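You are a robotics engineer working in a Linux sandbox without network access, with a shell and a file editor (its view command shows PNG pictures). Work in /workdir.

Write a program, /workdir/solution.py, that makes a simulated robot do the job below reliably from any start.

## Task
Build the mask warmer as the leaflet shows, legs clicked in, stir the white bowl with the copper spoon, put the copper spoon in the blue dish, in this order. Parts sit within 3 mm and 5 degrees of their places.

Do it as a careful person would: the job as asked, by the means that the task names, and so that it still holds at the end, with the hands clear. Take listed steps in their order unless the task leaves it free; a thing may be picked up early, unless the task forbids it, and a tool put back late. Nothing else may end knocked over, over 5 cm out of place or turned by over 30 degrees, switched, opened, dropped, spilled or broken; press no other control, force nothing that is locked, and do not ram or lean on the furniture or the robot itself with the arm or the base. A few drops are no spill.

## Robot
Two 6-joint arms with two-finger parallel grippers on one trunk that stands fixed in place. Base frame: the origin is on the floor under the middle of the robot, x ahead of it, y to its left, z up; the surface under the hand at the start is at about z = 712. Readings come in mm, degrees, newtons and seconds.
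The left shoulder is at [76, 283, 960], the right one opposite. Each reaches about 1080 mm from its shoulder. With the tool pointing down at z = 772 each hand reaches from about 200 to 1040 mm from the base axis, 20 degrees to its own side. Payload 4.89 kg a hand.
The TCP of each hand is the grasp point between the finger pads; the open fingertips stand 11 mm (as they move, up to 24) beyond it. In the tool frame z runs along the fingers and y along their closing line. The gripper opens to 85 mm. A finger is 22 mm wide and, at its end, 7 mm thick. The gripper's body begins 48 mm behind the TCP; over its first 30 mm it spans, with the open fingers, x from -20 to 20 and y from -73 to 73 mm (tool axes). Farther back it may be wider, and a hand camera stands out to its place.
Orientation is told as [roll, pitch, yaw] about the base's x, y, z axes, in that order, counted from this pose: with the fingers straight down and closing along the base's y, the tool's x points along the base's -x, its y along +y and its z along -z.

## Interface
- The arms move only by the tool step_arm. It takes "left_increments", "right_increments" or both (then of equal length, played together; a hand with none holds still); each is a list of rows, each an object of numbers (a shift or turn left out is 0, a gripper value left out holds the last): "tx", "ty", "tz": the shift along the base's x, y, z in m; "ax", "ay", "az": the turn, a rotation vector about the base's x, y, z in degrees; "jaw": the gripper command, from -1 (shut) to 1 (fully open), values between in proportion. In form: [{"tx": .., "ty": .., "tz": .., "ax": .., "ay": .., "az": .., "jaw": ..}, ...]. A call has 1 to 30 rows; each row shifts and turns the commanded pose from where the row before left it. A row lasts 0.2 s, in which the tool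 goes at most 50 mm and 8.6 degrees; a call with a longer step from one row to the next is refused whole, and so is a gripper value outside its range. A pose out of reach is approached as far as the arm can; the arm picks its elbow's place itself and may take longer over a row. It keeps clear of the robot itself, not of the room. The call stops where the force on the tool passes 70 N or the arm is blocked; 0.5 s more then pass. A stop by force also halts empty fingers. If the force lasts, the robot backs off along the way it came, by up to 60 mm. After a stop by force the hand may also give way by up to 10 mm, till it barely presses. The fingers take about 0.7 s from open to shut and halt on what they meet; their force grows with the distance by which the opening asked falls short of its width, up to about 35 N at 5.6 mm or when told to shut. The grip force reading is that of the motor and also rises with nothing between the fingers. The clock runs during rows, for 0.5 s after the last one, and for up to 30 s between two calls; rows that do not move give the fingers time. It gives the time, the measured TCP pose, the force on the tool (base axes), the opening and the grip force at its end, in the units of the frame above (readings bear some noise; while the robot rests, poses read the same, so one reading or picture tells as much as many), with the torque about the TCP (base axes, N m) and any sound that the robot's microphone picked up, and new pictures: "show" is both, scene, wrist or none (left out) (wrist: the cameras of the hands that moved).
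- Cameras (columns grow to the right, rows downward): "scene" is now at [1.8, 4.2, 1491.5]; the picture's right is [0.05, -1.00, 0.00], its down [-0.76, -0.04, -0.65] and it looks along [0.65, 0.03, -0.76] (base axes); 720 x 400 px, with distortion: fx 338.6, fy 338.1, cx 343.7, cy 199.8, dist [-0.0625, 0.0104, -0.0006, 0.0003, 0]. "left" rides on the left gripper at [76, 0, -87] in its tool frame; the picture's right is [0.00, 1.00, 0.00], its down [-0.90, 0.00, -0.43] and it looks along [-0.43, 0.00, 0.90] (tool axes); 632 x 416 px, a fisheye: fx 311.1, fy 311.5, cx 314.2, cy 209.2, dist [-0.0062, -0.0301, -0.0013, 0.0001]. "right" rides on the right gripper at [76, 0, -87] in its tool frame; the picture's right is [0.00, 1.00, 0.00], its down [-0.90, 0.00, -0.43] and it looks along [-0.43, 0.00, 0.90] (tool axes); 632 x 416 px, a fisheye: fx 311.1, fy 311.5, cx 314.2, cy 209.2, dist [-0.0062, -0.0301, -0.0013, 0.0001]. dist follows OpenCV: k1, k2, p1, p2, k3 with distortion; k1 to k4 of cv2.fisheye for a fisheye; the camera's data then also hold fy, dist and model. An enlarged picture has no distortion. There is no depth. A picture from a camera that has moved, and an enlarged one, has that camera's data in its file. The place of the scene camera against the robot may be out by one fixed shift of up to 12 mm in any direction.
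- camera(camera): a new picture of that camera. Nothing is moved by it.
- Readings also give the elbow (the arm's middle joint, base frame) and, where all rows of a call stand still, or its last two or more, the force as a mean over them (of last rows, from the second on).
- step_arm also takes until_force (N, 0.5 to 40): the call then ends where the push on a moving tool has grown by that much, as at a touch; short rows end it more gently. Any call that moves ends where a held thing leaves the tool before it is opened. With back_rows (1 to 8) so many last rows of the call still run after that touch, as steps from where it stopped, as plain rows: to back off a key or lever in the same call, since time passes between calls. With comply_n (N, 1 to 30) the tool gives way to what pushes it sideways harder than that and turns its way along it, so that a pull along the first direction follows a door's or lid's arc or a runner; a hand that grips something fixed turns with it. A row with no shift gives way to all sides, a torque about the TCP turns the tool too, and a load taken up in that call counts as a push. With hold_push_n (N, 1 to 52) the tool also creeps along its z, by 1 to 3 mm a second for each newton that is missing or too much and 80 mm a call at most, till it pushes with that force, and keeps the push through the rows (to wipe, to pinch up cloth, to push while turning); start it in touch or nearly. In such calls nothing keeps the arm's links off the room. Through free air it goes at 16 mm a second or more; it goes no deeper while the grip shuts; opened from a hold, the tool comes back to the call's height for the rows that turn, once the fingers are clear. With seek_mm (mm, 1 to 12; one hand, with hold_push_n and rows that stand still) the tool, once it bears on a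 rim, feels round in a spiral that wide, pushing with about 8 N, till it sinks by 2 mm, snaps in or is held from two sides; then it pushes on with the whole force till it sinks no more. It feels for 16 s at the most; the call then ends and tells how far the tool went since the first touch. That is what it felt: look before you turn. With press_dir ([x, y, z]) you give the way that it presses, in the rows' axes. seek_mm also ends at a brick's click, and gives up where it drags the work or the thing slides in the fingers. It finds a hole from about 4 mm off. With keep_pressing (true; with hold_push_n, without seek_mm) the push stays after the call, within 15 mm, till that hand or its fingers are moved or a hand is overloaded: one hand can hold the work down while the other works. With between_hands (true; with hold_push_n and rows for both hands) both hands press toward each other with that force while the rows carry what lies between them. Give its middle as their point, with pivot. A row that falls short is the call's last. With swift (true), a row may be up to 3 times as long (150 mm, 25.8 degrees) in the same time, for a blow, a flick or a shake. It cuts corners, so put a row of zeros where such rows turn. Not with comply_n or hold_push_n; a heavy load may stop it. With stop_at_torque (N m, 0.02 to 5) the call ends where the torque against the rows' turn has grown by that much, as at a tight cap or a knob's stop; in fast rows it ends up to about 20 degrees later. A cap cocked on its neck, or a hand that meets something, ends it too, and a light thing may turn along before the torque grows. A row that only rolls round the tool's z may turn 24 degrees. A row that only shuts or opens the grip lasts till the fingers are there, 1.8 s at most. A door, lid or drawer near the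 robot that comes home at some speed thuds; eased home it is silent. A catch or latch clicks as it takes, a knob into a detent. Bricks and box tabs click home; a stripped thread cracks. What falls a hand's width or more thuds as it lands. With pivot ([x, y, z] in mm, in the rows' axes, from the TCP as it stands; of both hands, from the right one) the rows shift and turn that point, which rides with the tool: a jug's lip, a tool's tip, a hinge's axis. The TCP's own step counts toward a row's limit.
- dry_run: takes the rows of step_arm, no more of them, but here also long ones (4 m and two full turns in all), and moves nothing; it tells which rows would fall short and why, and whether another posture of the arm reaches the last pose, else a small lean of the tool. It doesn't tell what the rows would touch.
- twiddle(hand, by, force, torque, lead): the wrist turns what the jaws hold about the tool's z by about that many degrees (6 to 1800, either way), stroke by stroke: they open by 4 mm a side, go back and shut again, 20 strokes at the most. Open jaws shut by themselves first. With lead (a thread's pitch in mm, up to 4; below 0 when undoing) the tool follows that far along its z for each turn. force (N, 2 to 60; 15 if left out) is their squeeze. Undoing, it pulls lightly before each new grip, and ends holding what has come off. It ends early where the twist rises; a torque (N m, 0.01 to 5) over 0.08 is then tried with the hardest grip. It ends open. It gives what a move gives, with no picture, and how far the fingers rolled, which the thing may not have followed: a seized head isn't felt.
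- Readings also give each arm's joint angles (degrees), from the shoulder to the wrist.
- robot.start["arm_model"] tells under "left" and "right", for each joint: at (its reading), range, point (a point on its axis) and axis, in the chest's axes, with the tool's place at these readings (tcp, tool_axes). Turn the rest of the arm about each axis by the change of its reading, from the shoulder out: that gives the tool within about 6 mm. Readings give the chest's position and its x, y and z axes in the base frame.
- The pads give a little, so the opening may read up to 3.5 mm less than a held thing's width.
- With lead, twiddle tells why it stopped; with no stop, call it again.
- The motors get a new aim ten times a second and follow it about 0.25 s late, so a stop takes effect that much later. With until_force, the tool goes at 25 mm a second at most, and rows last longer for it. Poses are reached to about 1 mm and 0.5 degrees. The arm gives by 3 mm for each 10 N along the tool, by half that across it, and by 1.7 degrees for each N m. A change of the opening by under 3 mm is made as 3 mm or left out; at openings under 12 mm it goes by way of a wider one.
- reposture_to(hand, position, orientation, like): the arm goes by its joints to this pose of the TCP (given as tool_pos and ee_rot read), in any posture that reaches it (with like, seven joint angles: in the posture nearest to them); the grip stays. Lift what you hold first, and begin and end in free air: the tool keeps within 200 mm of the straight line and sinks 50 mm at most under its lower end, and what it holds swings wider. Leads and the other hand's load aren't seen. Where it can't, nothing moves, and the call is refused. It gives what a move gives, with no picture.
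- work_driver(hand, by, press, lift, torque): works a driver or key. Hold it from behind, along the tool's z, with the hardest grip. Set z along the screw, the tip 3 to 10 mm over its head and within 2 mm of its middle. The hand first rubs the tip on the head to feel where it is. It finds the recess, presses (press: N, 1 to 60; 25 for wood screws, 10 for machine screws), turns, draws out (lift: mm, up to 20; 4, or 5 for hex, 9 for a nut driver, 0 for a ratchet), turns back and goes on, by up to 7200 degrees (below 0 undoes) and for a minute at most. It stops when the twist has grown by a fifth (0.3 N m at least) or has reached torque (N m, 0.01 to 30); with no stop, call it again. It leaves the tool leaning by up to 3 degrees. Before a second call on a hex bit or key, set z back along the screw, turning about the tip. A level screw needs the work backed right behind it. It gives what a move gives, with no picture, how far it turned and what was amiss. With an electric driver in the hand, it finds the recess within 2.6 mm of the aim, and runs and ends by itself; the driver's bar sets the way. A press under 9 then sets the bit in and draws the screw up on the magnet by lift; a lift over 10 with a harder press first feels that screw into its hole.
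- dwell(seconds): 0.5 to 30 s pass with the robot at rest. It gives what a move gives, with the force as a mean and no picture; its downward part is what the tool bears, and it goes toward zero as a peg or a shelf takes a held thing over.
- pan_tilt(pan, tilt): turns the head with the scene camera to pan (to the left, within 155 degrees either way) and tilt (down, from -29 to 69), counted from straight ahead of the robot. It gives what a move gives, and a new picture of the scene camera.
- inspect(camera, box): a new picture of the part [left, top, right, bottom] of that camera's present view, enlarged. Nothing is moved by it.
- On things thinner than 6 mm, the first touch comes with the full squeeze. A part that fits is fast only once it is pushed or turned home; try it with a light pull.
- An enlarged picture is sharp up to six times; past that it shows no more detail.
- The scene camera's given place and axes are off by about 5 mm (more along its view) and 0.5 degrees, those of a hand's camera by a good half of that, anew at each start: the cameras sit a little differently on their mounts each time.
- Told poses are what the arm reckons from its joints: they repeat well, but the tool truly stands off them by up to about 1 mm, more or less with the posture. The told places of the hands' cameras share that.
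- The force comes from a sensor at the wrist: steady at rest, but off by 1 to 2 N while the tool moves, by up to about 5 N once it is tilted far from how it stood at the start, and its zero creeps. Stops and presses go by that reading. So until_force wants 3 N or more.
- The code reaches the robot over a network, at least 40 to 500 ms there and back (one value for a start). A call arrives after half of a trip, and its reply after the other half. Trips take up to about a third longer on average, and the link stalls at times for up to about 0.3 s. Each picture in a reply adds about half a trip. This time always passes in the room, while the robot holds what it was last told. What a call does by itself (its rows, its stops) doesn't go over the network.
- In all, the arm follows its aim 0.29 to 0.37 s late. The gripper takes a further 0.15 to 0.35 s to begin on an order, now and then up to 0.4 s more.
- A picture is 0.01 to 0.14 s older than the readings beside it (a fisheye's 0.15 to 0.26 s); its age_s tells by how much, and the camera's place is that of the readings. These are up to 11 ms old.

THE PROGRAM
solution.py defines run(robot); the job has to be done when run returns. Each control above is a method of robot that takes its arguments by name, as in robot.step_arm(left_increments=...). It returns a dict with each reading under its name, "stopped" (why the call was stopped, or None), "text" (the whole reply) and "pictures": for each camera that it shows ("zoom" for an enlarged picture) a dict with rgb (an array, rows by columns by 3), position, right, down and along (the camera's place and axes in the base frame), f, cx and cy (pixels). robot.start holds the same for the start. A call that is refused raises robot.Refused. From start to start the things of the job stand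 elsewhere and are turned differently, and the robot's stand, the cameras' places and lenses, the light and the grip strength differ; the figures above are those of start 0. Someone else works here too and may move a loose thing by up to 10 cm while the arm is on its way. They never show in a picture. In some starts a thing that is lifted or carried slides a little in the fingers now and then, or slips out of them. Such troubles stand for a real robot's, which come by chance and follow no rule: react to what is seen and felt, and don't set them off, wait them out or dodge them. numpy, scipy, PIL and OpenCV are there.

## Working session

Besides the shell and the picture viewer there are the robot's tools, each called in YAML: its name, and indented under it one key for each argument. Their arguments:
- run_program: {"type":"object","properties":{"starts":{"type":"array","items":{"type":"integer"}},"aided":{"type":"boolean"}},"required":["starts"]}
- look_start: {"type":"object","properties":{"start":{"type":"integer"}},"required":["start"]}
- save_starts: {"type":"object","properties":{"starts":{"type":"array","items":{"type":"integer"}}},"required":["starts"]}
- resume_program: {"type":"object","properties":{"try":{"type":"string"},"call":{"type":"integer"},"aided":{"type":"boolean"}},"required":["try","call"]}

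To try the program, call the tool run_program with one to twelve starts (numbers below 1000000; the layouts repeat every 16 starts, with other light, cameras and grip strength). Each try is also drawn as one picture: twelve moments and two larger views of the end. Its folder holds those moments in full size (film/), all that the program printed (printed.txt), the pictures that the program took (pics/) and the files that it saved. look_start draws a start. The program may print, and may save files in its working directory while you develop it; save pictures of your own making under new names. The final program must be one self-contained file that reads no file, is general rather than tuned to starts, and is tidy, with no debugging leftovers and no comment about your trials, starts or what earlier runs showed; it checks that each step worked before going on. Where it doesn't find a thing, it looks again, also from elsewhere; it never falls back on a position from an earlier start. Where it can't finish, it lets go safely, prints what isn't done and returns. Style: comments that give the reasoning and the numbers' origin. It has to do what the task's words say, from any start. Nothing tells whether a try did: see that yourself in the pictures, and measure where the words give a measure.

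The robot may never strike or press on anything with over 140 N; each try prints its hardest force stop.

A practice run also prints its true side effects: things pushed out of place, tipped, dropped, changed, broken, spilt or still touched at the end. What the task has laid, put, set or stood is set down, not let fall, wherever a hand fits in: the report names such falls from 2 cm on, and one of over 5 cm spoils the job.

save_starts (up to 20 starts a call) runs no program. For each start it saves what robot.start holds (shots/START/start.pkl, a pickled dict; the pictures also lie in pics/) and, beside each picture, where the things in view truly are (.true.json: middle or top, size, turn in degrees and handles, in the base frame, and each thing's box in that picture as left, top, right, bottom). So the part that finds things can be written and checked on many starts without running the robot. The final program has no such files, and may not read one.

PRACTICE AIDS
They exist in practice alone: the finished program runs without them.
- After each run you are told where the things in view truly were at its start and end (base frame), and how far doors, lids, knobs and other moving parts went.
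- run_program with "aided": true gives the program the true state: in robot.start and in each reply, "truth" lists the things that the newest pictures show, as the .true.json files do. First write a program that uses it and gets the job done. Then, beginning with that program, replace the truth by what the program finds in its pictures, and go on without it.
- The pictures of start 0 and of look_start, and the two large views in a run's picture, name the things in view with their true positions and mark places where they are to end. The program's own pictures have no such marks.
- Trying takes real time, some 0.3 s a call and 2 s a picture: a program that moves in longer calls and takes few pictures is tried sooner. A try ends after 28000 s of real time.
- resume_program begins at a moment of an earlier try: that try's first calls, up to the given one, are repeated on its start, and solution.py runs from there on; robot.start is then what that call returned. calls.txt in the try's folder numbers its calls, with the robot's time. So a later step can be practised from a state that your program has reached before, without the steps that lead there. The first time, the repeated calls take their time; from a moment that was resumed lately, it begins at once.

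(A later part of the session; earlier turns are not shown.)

run_program:
  starts: [36,44,45,50]

```text
start 36: the program ran to its end; ended at 607 s after 288 calls; force stops 0; side effects: none; picture: runs/039_start36/film.png
truly, at the start (base frame, mm): red candle cup middle [501.0, -40.0, 727.0], turned -76.0 degrees; beeswax candle middle [463.0, 25.0, 732.0], turned 66.0 degrees; warming plate middle [920.0, 146.0, 721.0], turned -4.0 degrees; white bowl middle [621.0, -111.0, 744.0], turned 25.0 degrees; brass leg middle [885.0, 370.0, 765.0], turned -57.0 degrees; brass leg middle [843.0, 343.0, 765.0], turned -57.0 degrees; brass leg middle [801.0, 316.0, 765.0], turned -57.0 degrees; brass leg middle [759.0, 289.0, 765.0], turned -57.0 degrees; copper spoon middle [611.0, 160.0, 720.0], turned -120.0 degrees; blue dish top [490.0, -185.0, 715.0], turned -42.0 degrees; blue dish middle [490.0, -185.0, 719.0], turned -42.0 degrees; wrapped shea bar middle [411.0, -298.0, 722.0], turned -127.0 degrees; flat oil bottle middle [477.0, -354.0, 721.0], turned -55.0 degrees; honey tin middle [347.0, -241.0, 722.0], turned -135.0 degrees; warmer base middle [733.0, 31.0, 722.0], turned -135.0 degrees
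truly, at the end (base frame, mm): red candle cup middle [732.0, 31.0, 734.0], turned -67.0 degrees; beeswax candle middle [732.0, 30.0, 743.0], turned 81.0 degrees; warming plate middle [731.0, 31.0, 807.0], turned -45.0 degrees; white bowl middle [730.0, 31.0, 835.0], turned 40.0 degrees; brass leg middle [658.0, 31.0, 766.0], turned -74.0 degrees; brass leg middle [732.0, 105.0, 766.0], turned -69.0 degrees; brass leg middle [732.0, -43.0, 766.0], turned -84.0 degrees; brass leg middle [805.0, 31.0, 766.0], turned -70.0 degrees; copper spoon middle [491.0, -186.0, 724.0], turned 140.0 degrees; blue dish top [491.0, -183.0, 715.0], turned -41.0 degrees; pink gift box left side middle [303.0, -569.0, 713.0], turned to 0.0 degrees (shut 90.0, open 0.0); second window handle middle [767.0, -617.0, 1077.0], turned to 0.0 degrees (shut 0.0, open 90.0); pink gift box left back ear middle [235.0, -636.0, 713.0], turned to 0.0 degrees (shut 90.0, open 0.0)
truly, parts that move: pink gift box left side turns from 90 (shut) to 0 (open) degrees: 0 at the start, 0 to 0 on the way, 0 at the end; second window handle turns from 0 (shut) to 90 (open) degrees: 0 at the start, 0 to 0 on the way, 0 at the end; pink gift box left back ear turns from 90 (shut) to 0 (open) degrees: 0 at the start, 0 to 0 on the way, 0 at the end; pink gift box inner wall turns from 90 (shut) to 0 (open) degrees: 0 at the start, 0 to 0 on the way, 0 at the end; pink gift box wall top turns from 90 (shut) to 0 (open) degrees: -0 at the start, -0 to -0 on the way, -0 at the end
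cpu 78 ['[529s c255] the spoon does not sit in its place'] | The job is done.

start 44: the program ran to its end; ended at 415 s after 191 calls; force stops 0; side effects: none; picture: runs/039_start44/film.png
truly, at the start (base frame, mm): red candle cup middle [538.0, 78.0, 727.0], turned 156.0 degrees; beeswax candle middle [586.0, -28.0, 732.0], turned -114.0 degrees; warming plate middle [965.0, 187.0, 721.0], turned -45.0 degrees; white bowl middle [684.0, -110.0, 744.0], turned 173.0 degrees; brass leg middle [912.0, 399.0, 765.0], turned -27.0 degrees; brass leg middle [889.0, 354.0, 765.0], turned -27.0 degrees; brass leg middle [866.0, 310.0, 765.0], turned -27.0 degrees; brass leg middle [843.0, 266.0, 765.0], turned -27.0 degrees; copper spoon middle [668.0, 203.0, 720.0], turned -110.0 degrees; blue dish top [486.0, -116.0, 715.0], turned -47.0 degrees; blue dish middle [486.0, -116.0, 719.0], turned -47.0 degrees; wrapped shea bar middle [446.0, -262.0, 722.0], turned -127.0 degrees; flat oil bottle middle [512.0, -318.0, 721.0], turned -55.0 degrees; honey tin middle [383.0, -206.0, 722.0], turned -135.0 degrees; leg block middle [878.0, 332.0, 722.0], turned -117.0 degrees
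truly, at the end (base frame, mm): red candle cup middle [766.0, 67.0, 734.0], turned 160.0 degrees; beeswax candle middle [766.0, 68.0, 743.0], turned -98.0 degrees; warming plate middle [965.0, 187.0, 721.0], turned -45.0 degrees; white bowl middle [684.0, -110.0, 744.0], turned 173.0 degrees; brass leg middle [958.0, 383.0, 730.0], turned 79.0 degrees; brass leg middle [767.0, 140.0, 766.0], turned -65.0 degrees; brass leg middle [767.0, -7.0, 766.0], turned -31.0 degrees; brass leg middle [840.0, 67.0, 766.0], turned -31.0 degrees; copper spoon middle [668.0, 203.0, 720.0], turned -110.0 degrees; blue dish top [486.0, -116.0, 715.0], turned -47.0 degrees; leg block middle [878.0, 332.0, 722.0], turned -117.0 degrees; purple nozzle middle [1065.0, 448.0, 736.0], turned -45.0 degrees; white spray top middle [1143.0, 385.0, 776.0], turned -45.0 degrees; clear spray cover middle [1111.0, 494.0, 724.0], turned -45.0 degrees; black dropper middle [1182.0, 424.0, 787.0], turned -45.0 degrees; dropper stand middle [1182.0, 424.0, 752.0], turned -135.0 degrees
truly, parts that move: pink gift box left back ear turns from 90 (shut) to 0 (open) degrees: 0 at the start, 0 to 0 on the way, 0 at the end; pink gift box left side turns from 90 (shut) to 0 (open) degrees: 0 at the start, 0 to 0 on the way, 0 at the end; pink gift box inner wall turns from 90 (shut) to 0 (open) degrees: 0 at the start, 0 to 0 on the way, 0 at the end
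cpu 38 ['[347s c160] the leg did not click', '[375s c175] the leg did not click'] | IndexError: index 17 is out of bounds for axis 0 with size 15

start 45: the program ran to its end; ended at 818 s after 349 calls; force stops 0; side effects: none; picture: runs/039_start45/film.png
truly, at the start (base frame, mm): red candle cup middle [586.0, -27.0, 727.0], turned -84.0 degrees; beeswax candle middle [579.0, -226.0, 732.0], turned -135.0 degrees; warming plate middle [957.0, 68.0, 721.0], turned -103.0 degrees; white bowl middle [702.0, -263.0, 744.0], turned -30.0 degrees; brass leg middle [871.0, 288.0, 765.0], turned -25.0 degrees; brass leg middle [850.0, 243.0, 765.0], turned -25.0 degrees; brass leg middle [828.0, 198.0, 765.0], turned -25.0 degrees; brass leg middle [807.0, 153.0, 765.0], turned -25.0 degrees; copper spoon middle [684.0, 79.0, 720.0], turned 176.0 degrees; blue dish top [495.0, -288.0, 715.0], turned -51.0 degrees; blue dish middle [495.0, -288.0, 719.0], turned -51.0 degrees; wrapped shea bar middle [446.0, -404.0, 722.0], turned -127.0 degrees; flat oil bottle middle [512.0, -460.0, 721.0], turned -55.0 degrees; honey tin middle [383.0, -347.0, 722.0], turned -135.0 degrees; leg block middle [839.0, 220.0, 722.0], turned -115.0 degrees; pink gift box inner wall middle [366.0, -491.0, 713.0], turned to 0.0 degrees (shut 90.0, open 0.0)
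truly, at the end (base frame, mm): red candle cup middle [766.0, -74.0, 734.0], turned -83.0 degrees; beeswax candle middle [766.0, -74.0, 743.0], turned -119.0 degrees; warming plate middle [767.0, -73.0, 807.0], turned -134.0 degrees; white bowl middle [769.0, -74.0, 835.0], turned -42.0 degrees; brass leg middle [692.0, -74.0, 766.0], turned -59.0 degrees; brass leg middle [765.0, 0.0, 766.0], turned -41.0 degrees; brass leg middle [766.0, -147.0, 766.0], turned -53.0 degrees; brass leg middle [839.0, -73.0, 766.0], turned -51.0 degrees; copper spoon middle [498.0, -288.0, 724.0], turned 128.0 degrees; blue dish top [495.0, -288.0, 715.0], turned -51.0 degrees; pink gift box left side middle [339.0, -675.0, 713.0], turned to 0.0 degrees (shut 90.0, open 0.0); pink gift box middle [260.0, -597.0, 713.0], turned 135.0 degrees; pink gift box left front ear middle [407.0, -606.0, 713.0], turned to -0.0 degrees (shut 90.0, open 0.0); pink gift box front wall middle [328.0, -529.0, 713.0], turned to -0.0 degrees (shut 90.0, open 0.0)
truly, parts that move: pink gift box inner wall turns from 90 (shut) to 0 (open) degrees: 0 at the start, 0 to 0 on the way, 0 at the end; pink gift box left side turns from 90 (shut) to 0 (open) degrees: 0 at the start, 0 to 0 on the way, 0 at the end; pink gift box left front ear turns from 90 (shut) to 0 (open) degrees: -0 at the start, -0 to -0 on the way, -0 at the end; pink gift box front wall turns from 90 (shut) to 0 (open) degrees: -0 at the start, -0 to -0 on the way, -0 at the end; pink gift box wall top turns from 90 (shut) to 0 (open) degrees: -0 at the start, -0 to -0 on the way, -0 at the end
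cpu 88 ['[164s c76] the leg is not between the fingers', '[238s c117] the leg is not between the fingers', '[306s c146] the leg did not click', '[693s c303] there is no room to put the spoon', '[698s c305] there is no room to put the spoon'] | The job is done.

start 50: the program ran to its end; ended at 311 s after 137 calls; force stops 0; side effects: none; picture: runs/039_start50/film.png
truly, at the start (base frame, mm): red candle cup middle [446.0, -98.0, 727.0], turned 139.0 degrees; beeswax candle middle [385.0, -167.0, 732.0], turned -36.0 degrees; warming plate middle [898.0, 80.0, 721.0], turned 164.0 degrees; white bowl middle [536.0, -250.0, 744.0], turned -60.0 degrees; brass leg middle [775.0, 164.0, 765.0], turned -61.0 degrees; brass leg middle [731.0, 141.0, 765.0], turned -61.0 degrees; brass leg middle [687.0, 117.0, 765.0], turned -61.0 degrees; brass leg middle [643.0, 93.0, 765.0], turned -61.0 degrees; copper spoon middle [533.0, 0.0, 720.0], turned 87.0 degrees; blue dish top [372.0, -305.0, 715.0], turned -40.0 degrees; leaflet middle [767.0, -386.0, 845.0], turned -142.0 degrees; blue dish middle [372.0, -305.0, 719.0], turned -40.0 degrees; flat oil bottle middle [406.0, -495.0, 721.0], turned -55.0 degrees; wrapped shea bar middle [340.0, -439.0, 722.0], turned -127.0 degrees; warmer base middle [662.0, -110.0, 722.0], turned -135.0 degrees; honey tin middle [277.0, -382.0, 722.0], turned -135.0 degrees
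truly, at the end (base frame, mm): red candle cup middle [662.0, -111.0, 734.0], turned 151.0 degrees; beeswax candle middle [661.0, -113.0, 743.0], turned -27.0 degrees; warming plate middle [898.0, 80.0, 721.0], turned 164.0 degrees; white bowl middle [536.0, -250.0, 744.0], turned -60.0 degrees; brass leg middle [775.0, 164.0, 765.0], turned -61.0 degrees; brass leg middle [731.0, 140.0, 765.0], turned -61.0 degrees; brass leg middle [637.0, -215.0, 732.0], turned 14.0 degrees; brass leg middle [735.0, -110.0, 766.0], turned -76.0 degrees; copper spoon middle [533.0, 0.0, 720.0], turned 87.0 degrees; blue dish top [372.0, -305.0, 715.0], turned -40.0 degrees; warmer base middle [662.0, -110.0, 722.0], turned -135.0 degrees; leaflet middle [767.0, -386.0, 845.0], turned -142.0 degrees; leg block middle [709.0, 129.0, 722.0], turned -151.0 degrees; blue dish middle [372.0, -305.0, 719.0], turned -40.0 degrees; second window handle middle [697.0, -758.0, 1077.0], turned to 0.0 degrees (shut 0.0, open 90.0); pink gift box left front ear middle [301.0, -641.0, 713.0], turned to -0.0 degrees (shut 90.0, open 0.0)
truly, parts that move: second window handle turns from 0 (shut) to 90 (open) degrees: 0 at the start, 0 to 0 on the way, 0 at the end; pink gift box left front ear turns from 90 (shut) to 0 (open) degrees: -0 at the start, -0 to -0 on the way, -0 at the end; pink gift box inner wall turns from 90 (shut) to 0 (open) degrees: 0 at the start, 0 to 0 on the way, 0 at the end
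cpu 38 ['[259s c116] the arm fell short of its aim', '[293s c129] the leg did not click'] | IndexError: index 16 is out of bounds for axis 0 with size 13
```

```bash
cd /workdir/dev; cat lg.sh; grep -n -A200 'pick (.leg' ../runs/039_start50/log.txt | cut -c1-230 | tail -75
```

```text
#!/bin/sh
# lg.sh run start from_call to_call
awk -v a=$3 -v b=$4 '{ if (match($0,/^\[[0-9]+s c[0-9]+\]/)) { s=substr($0,RSTART,RLENGTH); sub(/.* c/,"",s); sub(/\]/,"",s); c=s+0 } if (c>=a && c<=b) print }' /workdir/runs/$1_start$2/log.txt | grep -v "^  File\|~~~\|^    [a-z]\|ease_off" | sed 's/array//g; s/  */ /g' | cut -c1-${5:-190}
42:[166s c70] pick ('leg', '(644.1,92.5,720.5 y28.7 t0.0)', array([-18., 560.,   1.]), [[0.0, 0.0, -1.0], [0.0, 0.0, 66.4]], 'camx', np.float64(-0.7))
43-[173s c73] #21 confirm leg ok (644.6,92.7,720.5 y28.6 t0.0) d=[0.4 0.2 0. ] r=[ 0.   0.  -0.1] ag=0.96/95 col=0.97
44-[179s c75] creep (False, array([-0.2, -0.3,  0.4]), [-0.2, 0.3, 0.0], '')
45-[179s c76] #22 confirm leg ok (644.6,92.4,720.5 y28.6 t0.0) d=[-0.  -0.2  0. ] r=[ 0.   0.  -0.1] ag=0.94/95 col=1.00
46-[182s c77]     [644.4, 92.5, 787.3] w 14.1 g 34.4 F [0.0, 0.3, 0.3] []
47-[184s c79] #23 check_load leg ok (644.4,92.9,750.1 y28.7 t0.3) d=[-0.1  0.2  0. ] r=[ 0.3 -0.   0. ] ag=0.95/41 col=1.00
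48-   in hand leg [-0.1  0.2  0. ] [-0.2  0.1  0. ] w 14.1
49-[184s c79] bring [-29. 750.  -1.]
50-[190s c81] #24 confirm base ok (661.8,-110.4,711.5 y45.1 t0.0) d=[-0.2 -0.1  0. ] r=[0.  0.  0.1] ag=0.85/256 col=0.99
51-[190s c82] #25 check_load leg ok (735.1,-110.6,776.5 y15.1 t1.1) d=[ 0.3 -0.2 -0.9] r=[ 0.6  1.  -0. ] ag=0.95/43 col=1.00
52-   in hand leg [ 0.3 -0.2 -0.9] [-0.   1.1  0. ] w 14.1
53-[196s c84] line_up [-0.3 -0.4 15.6]
54-[198s c85] creep (True, array([ 1. ,  0.4, 10.3]), [1.2, 1.5, -1.1], '(736.2,-110.2,728.3 y15.1 t0.2)')
55-[200s c86]     [734.9, -109.6, 788.2] w 14.1 g 33.6 F [1.1, 1.9, 10.7] []
56-[202s c87]     [735.9, -109.8, 784.2] w 14.1 g 34.0 F [1.0, 4.8, 27.5] ['heard: snap']
57-[206s c89] ease_off ([735.8, -109.8, 784.2], [5.6, 0.1, 1.1])
58-[218s c95] #26 spot leg block ok (709.6,128.1,711.5 y28.8 t0.0) d=[ 0.2 -1.8  0. ] r=[0.  0.  0.7] ag=0.86/148 col=1.00
59-[218s c96] #27 confirm leg ok (688.4,116.5,720.5 y28.7 t0.0) d=[0.7 0.4 0. ] r=[ 0.   0.  -0.1] ag=0.98/96 col=0.95
60:[218s c96] pick ('leg', '(688.4,116.5,720.5 y28.8 t0.0)', array([-15., 589.,  -2.]), [[0.0, 0.0, -1.0], [0.0, 0.0, 66.4]], 'camx', np.float64(-0.7))
61-[224s c99] #28 confirm leg ok (688.3,116.4,720.5 y28.7 t0.0) d=[-0.1 -0.1  0. ] r=[ 0.   0.  -0.1] ag=0.98/95 col=0.97
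62-[231s c101] creep (False, array([-0.1, -0.4,  0.3]), [-0.2, 0.9, 0.4], '')
63-[231s c102] #29 confirm leg ok (688.4,116.3,720.5 y28.9 t0.0) d=[ 0.1 -0.   0. ] r=[0.  0.  0.1] ag=0.92/95 col=1.00
64-[233s c103]     [688.2, 116.1, 787.3] w 14.1 g 34.2 F [-0.4, 1.3, 0.2] []
65-[236s c105] #30 check_load leg ok (687.7,116.8,738.1 y28.8 t1.8) d=[ -0.5   0.3 -12.5] r=[0.7 1.7 0. ] ag=0.83/46 col=0.68
66-   in hand leg [ -0.5   0.3 -12.5] [-0.2  1.8 -0. ] w 13.4
67-[236s c105] bring [-36. 738.   6.]
68-[243s c107] #31 confirm base ok (662.0,-110.1,711.5 y45.1 t0.0) d=[0.2 0.3 0. ] r=[ 0.  0. -0.] ag=0.91/278 col=0.97
69-[243s c108] #32 check_load leg ok (671.5,-192.1,777.1 y15.5 t10.8) d=[ 9.1 -7.5  0.5] r=[-5.7 -8.9 -0. ] ag=0.67/60 col=-0.32
70-   in hand leg [ 9.1 -7.5  0.5] [  0.5 -10.6   0.1] w 13.4
71-[248s c110] #33 confirm base ok (662.0,-110.0,711.5 y45.1 t0.0) d=[-0.   0.1  0. ] r=[ 0.  0. -0.] ag=0.90/274 col=0.97
72-[248s c111] #34 check_load leg ok (672.5,-184.8,777.5 y14.7 t9.6) d=[10.2 -2.   1.5] r=[-2.6 -9.2 -0.6] ag=0.78/37 col=-0.32
73-   in hand leg [10.2 -2.   1.5] [-2.4 -9.3  0.1] w 13.4
74-[254s c113] #35 confirm base ok (662.2,-109.8,711.5 y45.2 t0.0) d=[0.2 0.1 0. ] r=[0.  0.  0.1] ag=0.91/208 col=0.94
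75-[254s c114] #36 check_load leg ok (634.4,-166.0,777.3 y15.3 t1.2) d=[ 0.2 -1.   0.2] r=[-0.6 -0.6  0.1] ag=0.77/44 col=-0.39
76-   in hand leg [ 0.2 -1.   0.2] [ 0.2 -0.8  0. ] w 13.4
77-[259s c116] TROUBLE the arm fell short of its aim
78-Trouble (click in leg 2): the arm fell short of its aim
79-[259s c116] ease_off ([652.7, -174.2, 833.6], [0.1, 0.3, -0.9])
80-[260s c117]     [652.7, -174.2, 833.7] w 13.4 g 34.4 F [-0.1, 0.4, -0.9] []
81-[263s c118] bring [-30. 741.  75.]
82-[269s c120] #37 confirm base ok (662.0,-110.0,711.5 y45.4 t0.0) d=[-0.2 -0.2  0. ] r=[0.  0.  0.2] ag=0.77/150 col=0.85
83-[269s c121] #38 check_load leg ok (660.5,-185.5,778.6 y90.2 t1.5) d=[-2.3 -2.2  1.9] r=[-0.9  1.1 -0.1] ag=0.83/46 col=-0.23
84-   in hand leg [-2.3 -2.2  1.9] [-0.2  1.4 -0. ] w 13.4
85-[275s c123] line_up [ 0.4  0.1 15.6]
86-[277s c124] creep (True, array([ 0.4,  0.3, 18.4]), [0.2, 0.3, -0.1], '(663.6,-183.0,736.4 y90.2 t0.4)')
87-[279s c125]     [668.6, -176.5, 812.5] w 13.4 g 34.1 F [2.0, 2.9, 12.1] []
88-[281s c126] ease_off ([667.0, -177.5, 812.7], [1.2, 0.5, 1.7])
89-[289s c127]     [670.4, -179.7, 765.1] w 0.0 g 24.2 F [-0.3, 0.2, 2.3] ['the left tool went since the first touch: [3.4, -2.2, -47.5]', 'stopped in row 6 (left hand): it sank and bears again, or is held from two sides; the comm
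90-[291s c128]     [672.9, -180.1, 764.7] w 0.0 g 24.0 F [-1.3, 1.2, 29.0] []
91-[293s c129]     [675.5, -180.0, 765.0] w 0.0 g 27.2 F [0.3, -1.0, 0.2] ['stopped in row 4 (left hand): the held thing left the tool; the commanded pose is now the measured one']
92-[293s c129] ease_off ([675.5, -180.0, 765.0], [0.3, -1.0, 0.2])
93-[293s c129] TROUBLE the leg did not click
94-Trouble (click in leg 2): the leg did not click
95-[293s c129] ease_off ([675.5, -180.0, 765.0], [0.3, -1.0, 0.2])
96-[294s c130]     [675.6, -179.8, 764.1] w 0.0 g 27.7 F [0.1, -0.1, -0.6] []
97-[306s c134] #39 spot base ok (662.7,-110.8,711.5 y45.2 t0.0) d=[ 0.7 -0.8  0. ] r=[ 0.   0.  -0.7] ag=0.88/295 col=0.95
98-  r=f(self,*a,**k); print(_t(),name,after(self,r,*a)); return r
99-  File "solution.py", line 850, in seek
100-    for _, guess in search(far, outline, np.array([*point, self.table + level]), reach, 1.2 + reach / 250)
101-                    ~~~~~~^^^^^^^^^^^^^^^^^^^^^^^^^^^^^^^^^^^^^^^^^^^^^^^^^^^^^^^^^^^^^^^^^^^^^^^^^^^^^^^^
102-  File "solution.py", line 502, in search
103-    inner, outer = (match(tinted, p @ R.T, 1 / max(1, len(p))) for p in (shape.patch, shape.halo))
104-    ^^^^^^^^^^^^
105-  File "solution.py", line 502, in <genexpr>
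106-    inner, outer = (match(tinted, p @ R.T, 1 / max(1, len(p))) for p in (shape.patch, shape.halo))
107-                    ~~~~~^^^^^^^^^^^^^^^^^^^^^^^^^^^^^^^^^^^^^
108-  File "solution.py", line 491, in match
109-    np.add.at(stamp, (cells[:, 1], cells[:, 0]), values)
110-    ~~~~~~~~~^^^^^^^^^^^^^^^^^^^^^^^^^^^^^^^^^^^^^^^^^^^
111-IndexError: index 16 is out of bounds for axis 0 with size 13
112-
```

```bash
cd /workdir/dev; cat ov.py; python ov.py 3 400 039:50:23 039:50:30 039:50:32 039:50:34 039:50:36 039:50:38
```

```text
exec(open('/workdir/dev/h.py').read())
ims=[]
for a in sys.argv[3:]:
    run,s,n=a.split(':'); d=rec(f'{run}_start{s}',int(n)); v=d['view']
    k=2
    im=draw(v,[(d['shape'],d['F'],d['others'])],k)
    px=v.project(apply(d['F'],d['shape'].points))*k; px=px[v.inside(px/k,0)]; c=(px.min(0)+px.max(0))/2; h=np.ptp(px,axis=0).max()/2+25
    x0,y0=np.maximum(c-h,0).astype(int); x1,y1=(c+h).astype(int)
    im=im[y0:y1,x0:x1].copy(); ims.append(im)
sheet(ims,int(sys.argv[1]),w=int(sys.argv[2]))
```

View /tmp/a.png

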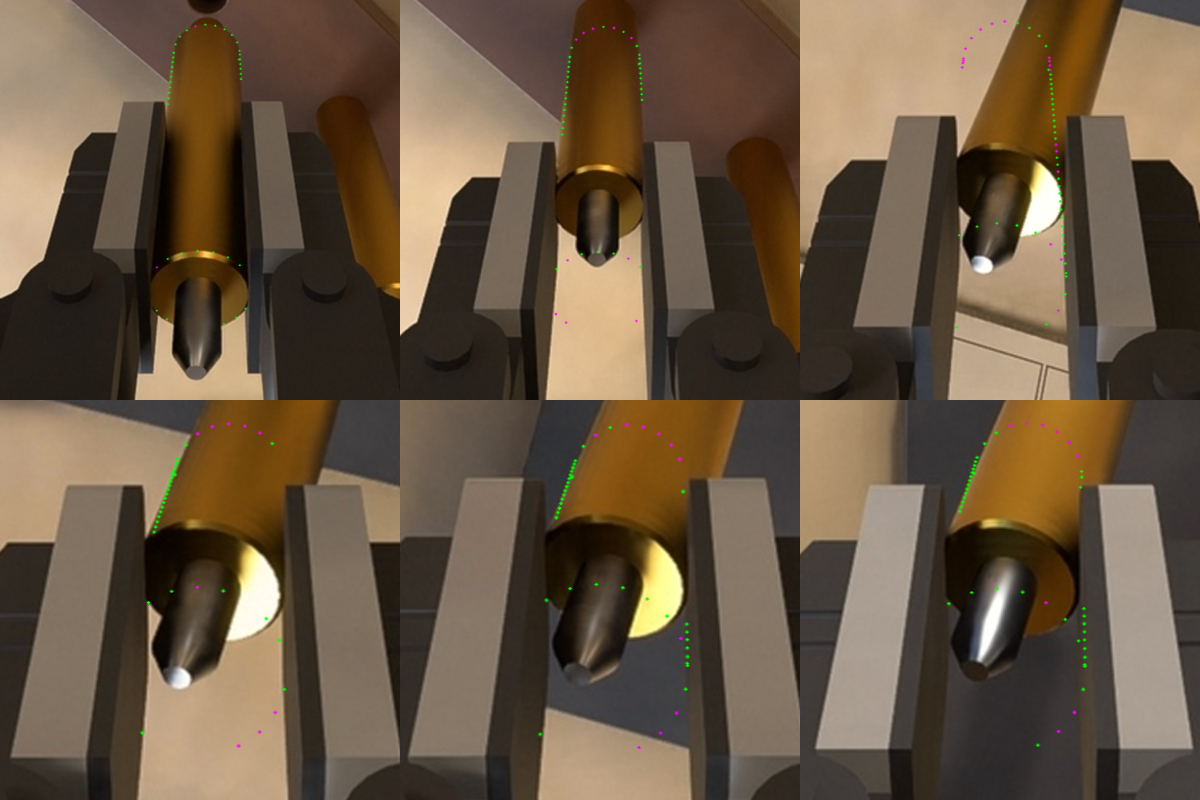

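```bash
cd /workdir/dev; grep -n "in hand leg\|TROUBLE\|stopped" ../runs/039_start44/log.txt | cut -c1-200; echo; grep -n "in hand leg\|TROUBLE\|stopped\|seek\|suspects" ../runs/039_start45/log.txt | cut -c1-200; echo; ./lg.sh 039 45 70 80;  ./lg.sh 039 45 112 118
```

```text
48:   in hand leg [ 0.2 -0.6 -3.1] [-0.8  1.9  0. ] w 14.0
52:   in hand leg [0.3 0.3 0.6] [ 0.  -0.2 -0. ] w 14.0
65:   in hand leg [-0.  -0.4 -0.5] [-0.4  0.1  0. ] w 14.0
69:   in hand leg [ 0.6 -0.1 -2. ] [ 0.1  1.4 -0. ] w 14.0
82:   in hand leg [ 1.   0.2 -2.6] [-0.5  1.8 -0. ] w 14.0
86:   in hand leg [-0.1 -0.5 -0.1] [-0.1  0.1  0. ] w 14.0
100:   in hand leg [ 0.5 -0.5 -2.4] [-0.1  1.6 -0. ] w 13.6
104:   in hand leg [ 1.4  0.2 -1.2] [-0.8 -1.1  0. ] w 13.6
113:[347s c160] TROUBLE the leg did not click
120:   in hand leg [ 9.9 -2.5  5. ] [ -0.3 -10.7   0. ] w 13.6
123:   in hand leg [ 0.3 -0.2  5.8] [-0.1 -0.4 -0. ] w 13.6
130:[375s c175] TROUBLE the leg did not click

46:[164s c76] TROUBLE the leg is not between the fingers
58:   in hand leg [ 0.3 -0.4 -2.2] [-0.1  2.   0. ] w 14.0
62:   in hand leg [ 0.1 -0.   0.2] [-0.1 -0.3  0. ] w 14.0
74:[238s c117] TROUBLE the leg is not between the fingers
86:   in hand leg [ 0.2 -0.5 -2.7] [ 0.2  2.2 -0. ] w 14.0
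90:   in hand leg [ 0.1  0.3 -0.1] [ 0.  -0.2 -0. ] w 14.0
97:[306s c146] TROUBLE the leg did not click
104:   in hand leg [-2.1  1.1 -0.3] [ 0.2  2.2 -0. ] w 13.6
109:[331s c157]     [765.0, -145.8, 779.4] w 13.6 g 36.9 F [0.1, 0.0, -2.1] ['the left tool went since the first touch: [2.8, -0.6, -19.4]', 'heard: snap', 'stopped in row 6 (left hand): it sank and b
119:   in hand leg [ 0.2 -0.2 -3.7] [-0.5  1.8  0. ] w 14.0
123:   in hand leg [-0.1  0.2  0.5] [-0.  -0.1 -0. ] w 14.0
137:   in hand leg [ 0.1  0.1 -3.2] [-0.5  1.9  0. ] w 13.6
141:   in hand leg [0.2 0.2 0.1] [ 0.1 -0.  -0. ] w 13.6
146:[425s c206]     [693.0, -74.3, 786.6] w 13.6 g 36.5 F [1.3, -0.5, 2.6] ['the left tool went since the first touch: [2.0, -0.7, -10.3]', 'heard: snap', 'stopped in row 6 (left hand): it sank and be
202:[693s c303] TROUBLE there is no room to put the spoon
206:[698s c305] TROUBLE there is no room to put the spoon
213:   suspects spoon 60 0 [(0.66, '(687.5,91.3,712.1 y159.5 t6.7)'), (0.54, '(682.6,92.7,732.9 y159.7 t2.2)'), (0.52, '(682.3,92.3,750.7 y159.6 t173.2)')]
218:[742s c319] seek ('spoon', '(684.2,90.2,713.0 y160.3 t15.9)')

[152s c70] #20 confirm leg ok (808.4,152.7,720.9 y65.0 t0.0) d=[0.4 0.4 0. ] r=[ 0. 0. -0.2] ag=1.00/96 col=0.24
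[152s c70] pick ('leg', '(808.4,152.7,720.9 y65.2 t0.0)', ([-10., 642., 0.]), [[0.04, -0.17, -0.98], [-0.74, 2.75, 67.94]], 'camx', np.float64(-0.3))
[158s c73] #21 confirm leg ok (809.3,152.3,720.9 y65.1 t0.0) d=[ 1. -0.4 0. ] r=[ 0. 0. -0.1] ag=0.90/94 col=0.21
[164s c75] creep (False, ([0.5, 0.6, 0.4]), [-0.9, 0.8, 0.4], '')
[164s c76] #22 confirm leg ok (812.9,151.3,720.9 y65.1 t0.0) d=[ 3.6 -1. 0. ] r=[ 0. 0. -0.1] ag=0.88/90 col=0.05
[164s c76] TROUBLE the leg is not between the fingers
Trouble (click in leg 1): the leg is not between the fingers
[173s c80] #23 spot base ok (768.9,-75.3,711.9 y45.1 t0.0) d=[ 0.2 -0.2 0. ] r=[ 0. 0. -0.7] ag=0.87/321 col=0.96
[232s c114] #33 confirm leg ok (829.8,197.7,720.9 y64.5 t0.0) d=[ 0.2 -0.4 0. ] r=[ 0. 0. -0.4] ag=0.98/95 col=0.24
[238s c116] creep (False, ([-0.4, 0.1, 0.5]), [-0.9, 0.5, 0.6], '')
[238s c117] #34 confirm leg ok (834.0,196.8,720.9 y64.9 t0.0) d=[ 4.2 -0.9 0. ] r=[ 0. 0. -0.1] ag=0.83/95 col=0.08
[238s c117] TROUBLE the leg is not between the fingers
Trouble (click in leg 2): the leg is not between the fingers
```

```bash
cd /workdir/dev; ./lg.sh 039 45 296 349 170 | grep -v "in hand"; echo; ./lg.sh 039 36 245 288 170 | grep -v "in hand"
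```

```text
[693s c301] #82 confirm bowl ok (770.4,-74.4,802.9 y-15.8 t0.0) d=[ 2.6 -0.2 0. ] r=[ 0. 0. -1.3] ag=0.94/239 col=0.84
[693s c302] #83 check_load spoon ok (685.2,-110.0,998.4 y150.8 t16.0) d=[-1.3 0.3 11.8] r=[ 3.8 11.4 -2.3] ag=0.62/64 col=-0.18
 specks [0.272, 0.251, 0.245]
[693s c303] TROUBLE there is no room to put the spoon
Trouble (lay the spoon in the dish): there is no room to put the spoon
[697s c304] [729.6, -133.1, 1008.5] w 2.0 g 30.1 F [0.2, 0.4, 0.4] []
[698s c305] TROUBLE there is no room to put the spoon
Trouble (lay the spoon in the dish): there is no room to put the spoon
[700s c306] [729.6, -133.1, 1008.5] w 2.0 g 30.2 F [0.3, 0.3, 0.5] []
[701s c307] lay_down (684.1,78.4,711.9 y177.2 t0.0)
[711s c309] creep (True, ([-0.9, -0. , 22.3]), [-0.5, 0.2, 1.0], '(683.2,78.0,719.4 y177.5 t0.3)')
[722s c314] #84 spot dish ok (497.0,-287.1,711.9 y128.6 t0.0) d=[0.5 1.3 0. ] r=[ 0. 0. -0.1] ag=0.86/184 col=0.73
 suspects spoon 60 0 [(0.66, '(687.5,91.3,712.1 y159.5 t6.7)'), (0.54, '(682.6,92.7,732.9 y159.7 t2.2)'), (0.52, '(682.3,92.3,750.7 y159.6 t173.2)')]
[742s c319] #85 <genexpr> spoon ok (684.2,90.2,713.0 y160.3 t15.9) d=[-3.3 -1.1 0.9] r=[-9.7 1.3 1. ] ag=0.86/264 col=0.82
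[742s c319] #86 <genexpr> spoon ok (683.7,89.2,723.8 y159.8 t21.7) d=[ 1.1 -3.5 -9.1] r=[-19.6 -2. -1.2] ag=0.75/264 col=0.36
[742s c319] #87 <genexpr> spoon ok (683.2,91.7,741.7 y159.9 t170.0) d=[ 0.9 -0.6 -9. ] r=[ 2.6 -2.2 0.6] ag=0.62/264 col=0.23
[742s c319] #88 <genexpr> spoon ok (684.9,92.3,731.4 y160.4 t178.7) d=[-3.1 0.8 0.8] r=[-1.1 5.7 0.9] ag=0.63/264 col=0.86
[742s c319] seek ('spoon', '(684.2,90.2,713.0 y160.3 t15.9)')
[742s c319] pick ('spoon', '(684.2,90.2,713.0 y160.3 t15.9)', ([-13., 639., -7.]), [[-0.0, -0.09, -1.0], [-50.0, 1.6, 25.63]], 'camx', np.float64(1.0))
[762s c322] #89 confirm spoon ok (686.7,89.9,713.0 y161.2 t15.9) d=[ 2.5 -0.3 0. ] r=[0. 0. 0.9] ag=0.77/102 col=0.95
[766s c324] creep (False, ([ 0.2, -0.1, -0.6]), [-0.1, -0.6, 0.8], '')
[768s c325] creep (True, ([ 0.2, -0.1, 4.4]), [0.4, -0.2, 0.6], '')
[768s c326] #90 confirm spoon ok (685.6,89.9,713.0 y160.5 t15.9) d=[-1. 0. 0.] r=[-0. -0. -0.7] ag=0.73/103 col=1.00
[770s c327] [736.0, 78.8, 738.5] w 12.4 g 36.8 F [0.1, -0.5, 0.2] []
[773s c329] #91 check_load spoon ok (685.9,89.7,745.1 y160.6 t18.1) d=[ 0.3 -0.3 1.7] r=[-1.5 2.2 0.1] ag=0.86/92 col=1.00
[773s c329] bring [-51. 770. -0.]
[784s c332] #92 confirm dish ok (498.2,-288.4,711.9 y128.5 t0.0) d=[ 1.2 -1.3 0. ] r=[ 0. 0. -0.1] ag=1.00/86 col=0.41
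[784s c333] #93 check_load spoon ok (496.7,-286.4,742.3 y129.1 t3.2) d=[-0.8 0.3 6.3] r=[3.5 0.2 0.6] ag=0.80/89 col=0.62
[788s c335] #94 confirm dish ok (498.3,-288.5,711.9 y128.5 t0.0) d=[ 0.1 -0.1 0. ] r=[0. 0. 0.] ag=1.00/88 col=0.39
[788s c336] #95 check_load spoon ok (497.3,-288.8,738.2 y128.8 t0.8) d=[ 0. -0. 0.8] r=[0.7 0.1 0. ] ag=0.74/89 col=0.56
[792s c338] line_up [-0.8 -0.4 16.9]
[794s c339] creep (True, ([0.2, 0.1, 7.6]), [0.0, -0.3, 2.3], '(497.8,-289.0,719.7 y128.3 t0.2)')
[802s c344] #96 check_seated spoon ok (498.5,-288.3,717.3 y127.9 t4.8) d=[0.2 0.2 1.9] r=[-2.5 4.1 -0.6] ag=0.94/132 col=0.49
[809s c347] #97 check_seated bowl ok (770.4,-74.5,802.7 y-14.4 t0.3) d=[ 0.1 -0.1 -0.2] r=[ 0. -0.3 0. ] ag=0.97/218 col=0.64
The job is done.

[512s c245] #71 check_load spoon ok (487.7,-186.2,738.3 y138.1 t4.2) d=[0.1 0.4 1.6] r=[-2.4 3. 0.1] ag=0.83/89 col=0.54
[516s c247] #72 confirm dish ok (489.2,-186.8,711.8 y138.0 t0.0) d=[-0.1 -0.1 0. ] r=[ 0. 0. -0.1] ag=1.00/92 col=0.21
[516s c248] #73 check_load spoon ok (489.0,-186.8,737.2 y138.0 t1.1) d=[-0.2 -0.3 -0.3] r=[-1.1 0.8 0.2] ag=0.85/89 col=0.79
[518s c249] line_up [ 0. 0.4 16.7]
[521s c250] creep (True, ([ 0.1, -0.9, 4. ]), [-0.1, -0.5, 1.1], '(489.3,-187.3,716.4 y138.0 t0.1)')
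[529s c255] #74 check_seated spoon ok (486.2,-184.1,717.3 y138.1 t13.8) d=[-3. 2.8 2. ] r=[13.8 -1. -0.7] ag=0.89/111 col=0.57
[529s c255] TROUBLE the spoon does not sit in its place
Trouble (lay the spoon in the dish): the spoon does not sit in its place
[535s c259] #75 spot dish ok (490.0,-183.7,711.8 y137.9 t0.0) d=[0.8 0.4 0. ] r=[0. 0. 0.2] ag=0.94/184 col=0.57
 suspects spoon 60 0 [(0.73, '(486.6,-184.9,728.8 y138.4 t6.7)'), (0.71, '(487.0,-186.4,716.3 y138.1 t4.2)'), (0.69, '(485.6,-183.9,746.1 y138.4 t170.8)')]
[553s c264] #76 <genexpr> spoon ok (487.7,-185.6,718.9 y138.5 t7.9) d=[ 1. -0.7 -9.9] r=[4.7 1.7 0.1] ag=0.86/264 col=0.57
[553s c264] #77 <genexpr> spoon ok (487.6,-185.8,718.5 y138.4 t7.0) d=[0.6 0.5 2.2] r=[ 2.9 -0.8 0.3] ag=0.88/264 col=0.57
[553s c264] #78 <genexpr> spoon NO (485.2,-183.7,745.3 y138.4 t168.8) d=[-0.3 0.2 -0.8] r=[-1.9 -1.2 -0.1] ag=0.58/264 col=0.63
[553s c264] #79 <genexpr> spoon ok (486.6,-185.3,734.3 y138.4 t173.3) d=[-0.4 1.3 0.7] r=[1. 4.7 0.5] ag=0.62/264 col=0.51
[553s c264] seek ('spoon', '(487.6,-185.8,718.5 y138.4 t7.0)')
[553s c264] pick ('spoon', '(487.6,-185.8,718.5 y138.4 t7.0)', ([-45., 772., 4.]), [[0.31, 0.09, -0.95], [-55.66, -1.57, 27.81]], 'camx', np.float64(1.0))
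[565s c267] #80 confirm spoon ok (488.2,-187.3,718.5 y138.2 t7.0) d=[ 0.7 -1.4 0. ] r=[ 0. 0. -0.2] ag=0.71/126 col=0.69
[570s c269] creep (False, ([ 0.1, -0.2, 0.2]), [-0.2, -0.5, 0.3], '')
[572s c270] creep (False, ([ 0.1, -0.2, 1.1]), [-1.0, 0.1, 3.3], '')
[572s c271] #81 confirm spoon ok (488.7,-185.6,718.5 y138.3 t7.0) d=[0.4 1.7 0. ] r=[-0. -0. 0.1] ag=0.74/104 col=0.76
[574s c272] [529.2, -226.5, 742.7] w 11.9 g 38.5 F [-1.7, 0.0, 4.8] []
[577s c274] #82 check_load spoon ok (487.8,-187.4,744.8 y137.6 t0.8) d=[-0.1 -0.2 -1.5] r=[-5.7 3.1 -0.7] ag=0.80/91 col=0.85
[577s c274] bring [-44. 775. 3.]
[580s c276] #83 confirm dish ok (490.6,-184.8,711.8 y139.1 t0.0) d=[ 0.6 -1.2 0. ] r=[0. 0. 1.2] ag=1.00/94 col=0.17
[580s c277] #84 check_load spoon ok (489.7,-183.2,737.0 y138.2 t0.7) d=[-0.3 -0. 0.2] r=[-0.6 0.7 0. ] ag=0.80/90 col=0.72
[582s c278] line_up [-0.3 -0.3 16.9]
[585s c279] creep (True, ([ 0.3, -0.5, 5.7]), [-1.2, -0.4, 0.8], '(490.6,-185.6,718.0 y139.3 t0.3)')
[593s c284] #85 check_seated spoon ok (489.4,-185.5,718.0 y139.1 t6.5) d=[-1.3 -0.7 2.7] r=[-4.7 4.5 0.1] ag=0.89/132 col=0.49
[600s c287] #86 check_seated bowl ok (730.9,31.8,803.0 y15.5 t0.3) d=[-0.2 -0.1 0.2] r=[-0. -0.3 0. ] ag=0.91/262 col=0.80
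The job is done.
```

```bash
cd /workdir/dev; ./lg.sh 039 45 255 300 170; python ov.py 4 300 039:45:21 039:45:22 039:45:34 039:45:29 039:45:76 039:45:77 039:45:79 039:45:81
```

```text
[519s c255] #72 check_seated bowl ok (767.9,-74.1,803.0 y-14.4 t0.3) d=[0.9 0.2 0.1] r=[ 0. -0.3 -0. ] ag=0.98/234 col=0.67
[526s c258] #73 spot dish ok (495.0,-288.4,711.9 y127.2 t0.0) d=[-0.1 0.4 0. ] r=[ 0. 0. -0.1] ag=0.82/184 col=0.79
[532s c261] #74 spot spoon ok (684.3,77.9,711.9 y175.9 t0.0) d=[-1.1 -0.8 0. ] r=[ 0. 0. -1.4] ag=0.85/132 col=0.76
[532s c261] pick ('spoon', '(684.3,77.9,711.9 y175.9 t0.0)', ([-15., 637., 11.]), [[0.0, 0.09, -1.0], [-50.0, -1.6, 25.63]], 'camx', np.float64(1.0))
[540s c264] #75 confirm spoon ok (684.2,78.2,711.9 y176.7 t0.0) d=[-0.1 0.3 0. ] r=[0. 0. 0.8] ag=0.87/108 col=0.82
[544s c266] creep (False, ([ 0.2, -0.1, 0.4]), [0.2, -0.1, 0.6], '')
[546s c267] creep (True, ([ 0.2, -0.1, 4. ]), [0.0, 0.2, 0.4], '')
[546s c268] #76 confirm spoon ok (684.1,78.4,711.9 y177.2 t0.0) d=[-0.1 0.1 0. ] r=[0. 0. 0.5] ag=0.77/104 col=0.85
[548s c269] [734.4, 76.8, 737.6] w 12.0 g 36.7 F [0.5, 0.3, 0.2] []
[551s c271] #77 check_load spoon ok (684.2,78.4,741.4 y177.1 t1.5) d=[0.2 0.3 0.4] r=[ 0.9 -1. -0.1] ag=0.77/90 col=0.89
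 in hand spoon [0.2 0.3 0.4] [-0.9 -0.9 0.2] w 12.0
[557s c273] #78 confirm bowl ok (767.8,-73.8,802.9 y-14.2 t0.0) d=[-0.2 0.4 0. ] r=[0. 0. 0.2] ag=0.95/222 col=0.83
[557s c274] #79 check_load spoon ok (686.1,-110.9,986.0 y153.4 t7.2) d=[-0.6 0.2 7.1] r=[ 3.2 4.4 -1.3] ag=0.90/88 col=-0.09
 in hand spoon [-0.6 0.2 7.1] [-0.8 5.3 1.4] w 12.0
[570s c277] creep (False, ([-0.1, -0.3, 0.8]), [-6.4, 1.2, -2.4], '(780.6,-86.8,899.8 y137.0 t81.9)')
[625s c287] #80 confirm bowl ok (767.7,-74.2,802.9 y-16.3 t0.0) d=[-0. -0.4 0. ] r=[ 0. 0. -1.9] ag=0.94/240 col=0.84
[625s c288] #81 check_load spoon ok (686.8,-109.8,985.4 y153.2 t13.2) d=[0. 0.8 0.3] r=[ 5.3 -2.5 0.2] ag=0.86/86 col=-0.09
 in hand spoon [0. 0.8 0.3] [-5.9 0.1 0.3] w 12.0
 specks [0.272, 0.251]
[637s c291] creep (False, ([-0.4, 0. , 0.8]), [-6.2, 0.5, -2.5], '(780.4,-86.6,899.7 y133.9 t81.9)')
```

View /tmp/a.png

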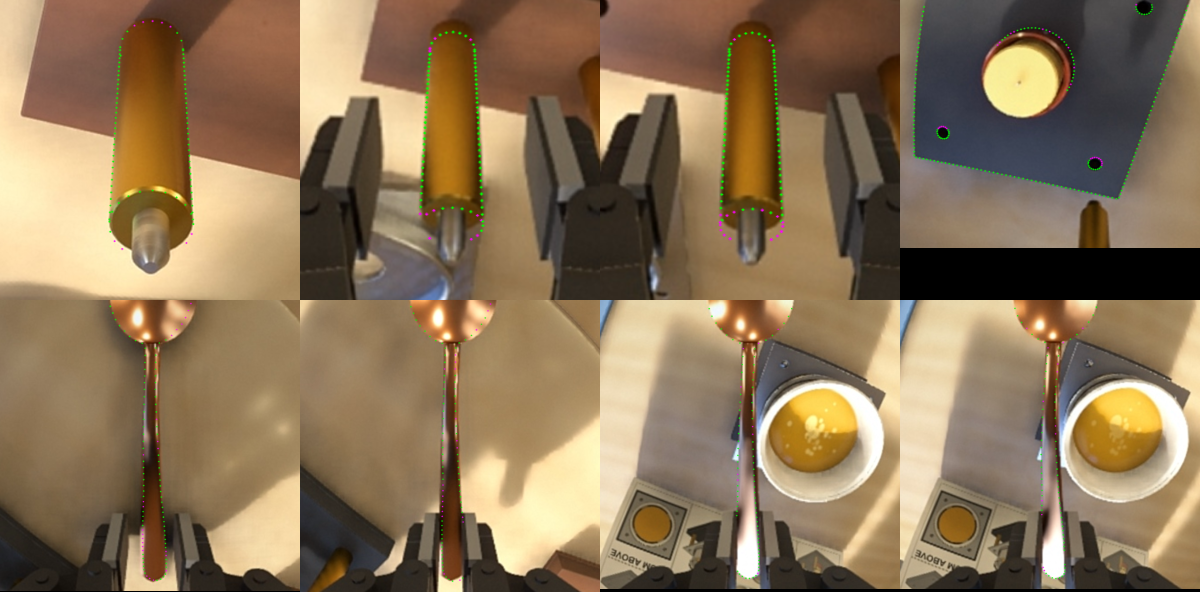

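```bash
cd /workdir/runs/039_start45; ls film; sed -n '274,292p' calls.txt | cut -c1-200; ls pics | tail -40 | tr '\n' ' '
```

```text
00_0s.png
01_42s.png
02_80s.png
03_105s.png
04_152s.png
05_193s.png
06_270s.png
07_337s.png
08_468s.png
09_583s.png
10_764s.png
11_818s.png
274 557.4 s camera
275 559.5 s inspect
276 565.0 s step_arm
277 569.8 s step_arm
278 576.6 s step_arm
279 583.4 s step_arm
280 590.2 s step_arm
281 597.0 s step_arm
282 603.8 s step_arm
283 610.6 s step_arm
284 616.5 s step_arm
285 619.8 s step_arm
286 625.2 s step_arm
287 625.3 s inspect
288 625.5 s camera
289 627.0 s inspect
290 632.5 s step_arm
291 637.3 s step_arm
292 644.1 s step_arm
317_left.json 317_left.png 318_zoom.json 318_zoom.png 332_zoom.json 332_zoom.png 333_left.json 333_left.png 334_zoom.json 334_zoom.png 348_zoom.json 348_zoom.png 349_left.json 349_left.png 350_zoom.json 350_zoom.png 361_left.json 361_left.png 365_left.json 365_left.png 367_left.json 367_left.png 370_left.json 370_left.png 375_left.json 375_left.png 378_left.json 378_left.png 381_left.json 381_left.png 382_left.json 382_left.png 384_left.json 384_left.png 385_left.json 385_left.png 393_left.json 393_left.png 397_zoom.json 397_zoom.png 
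```

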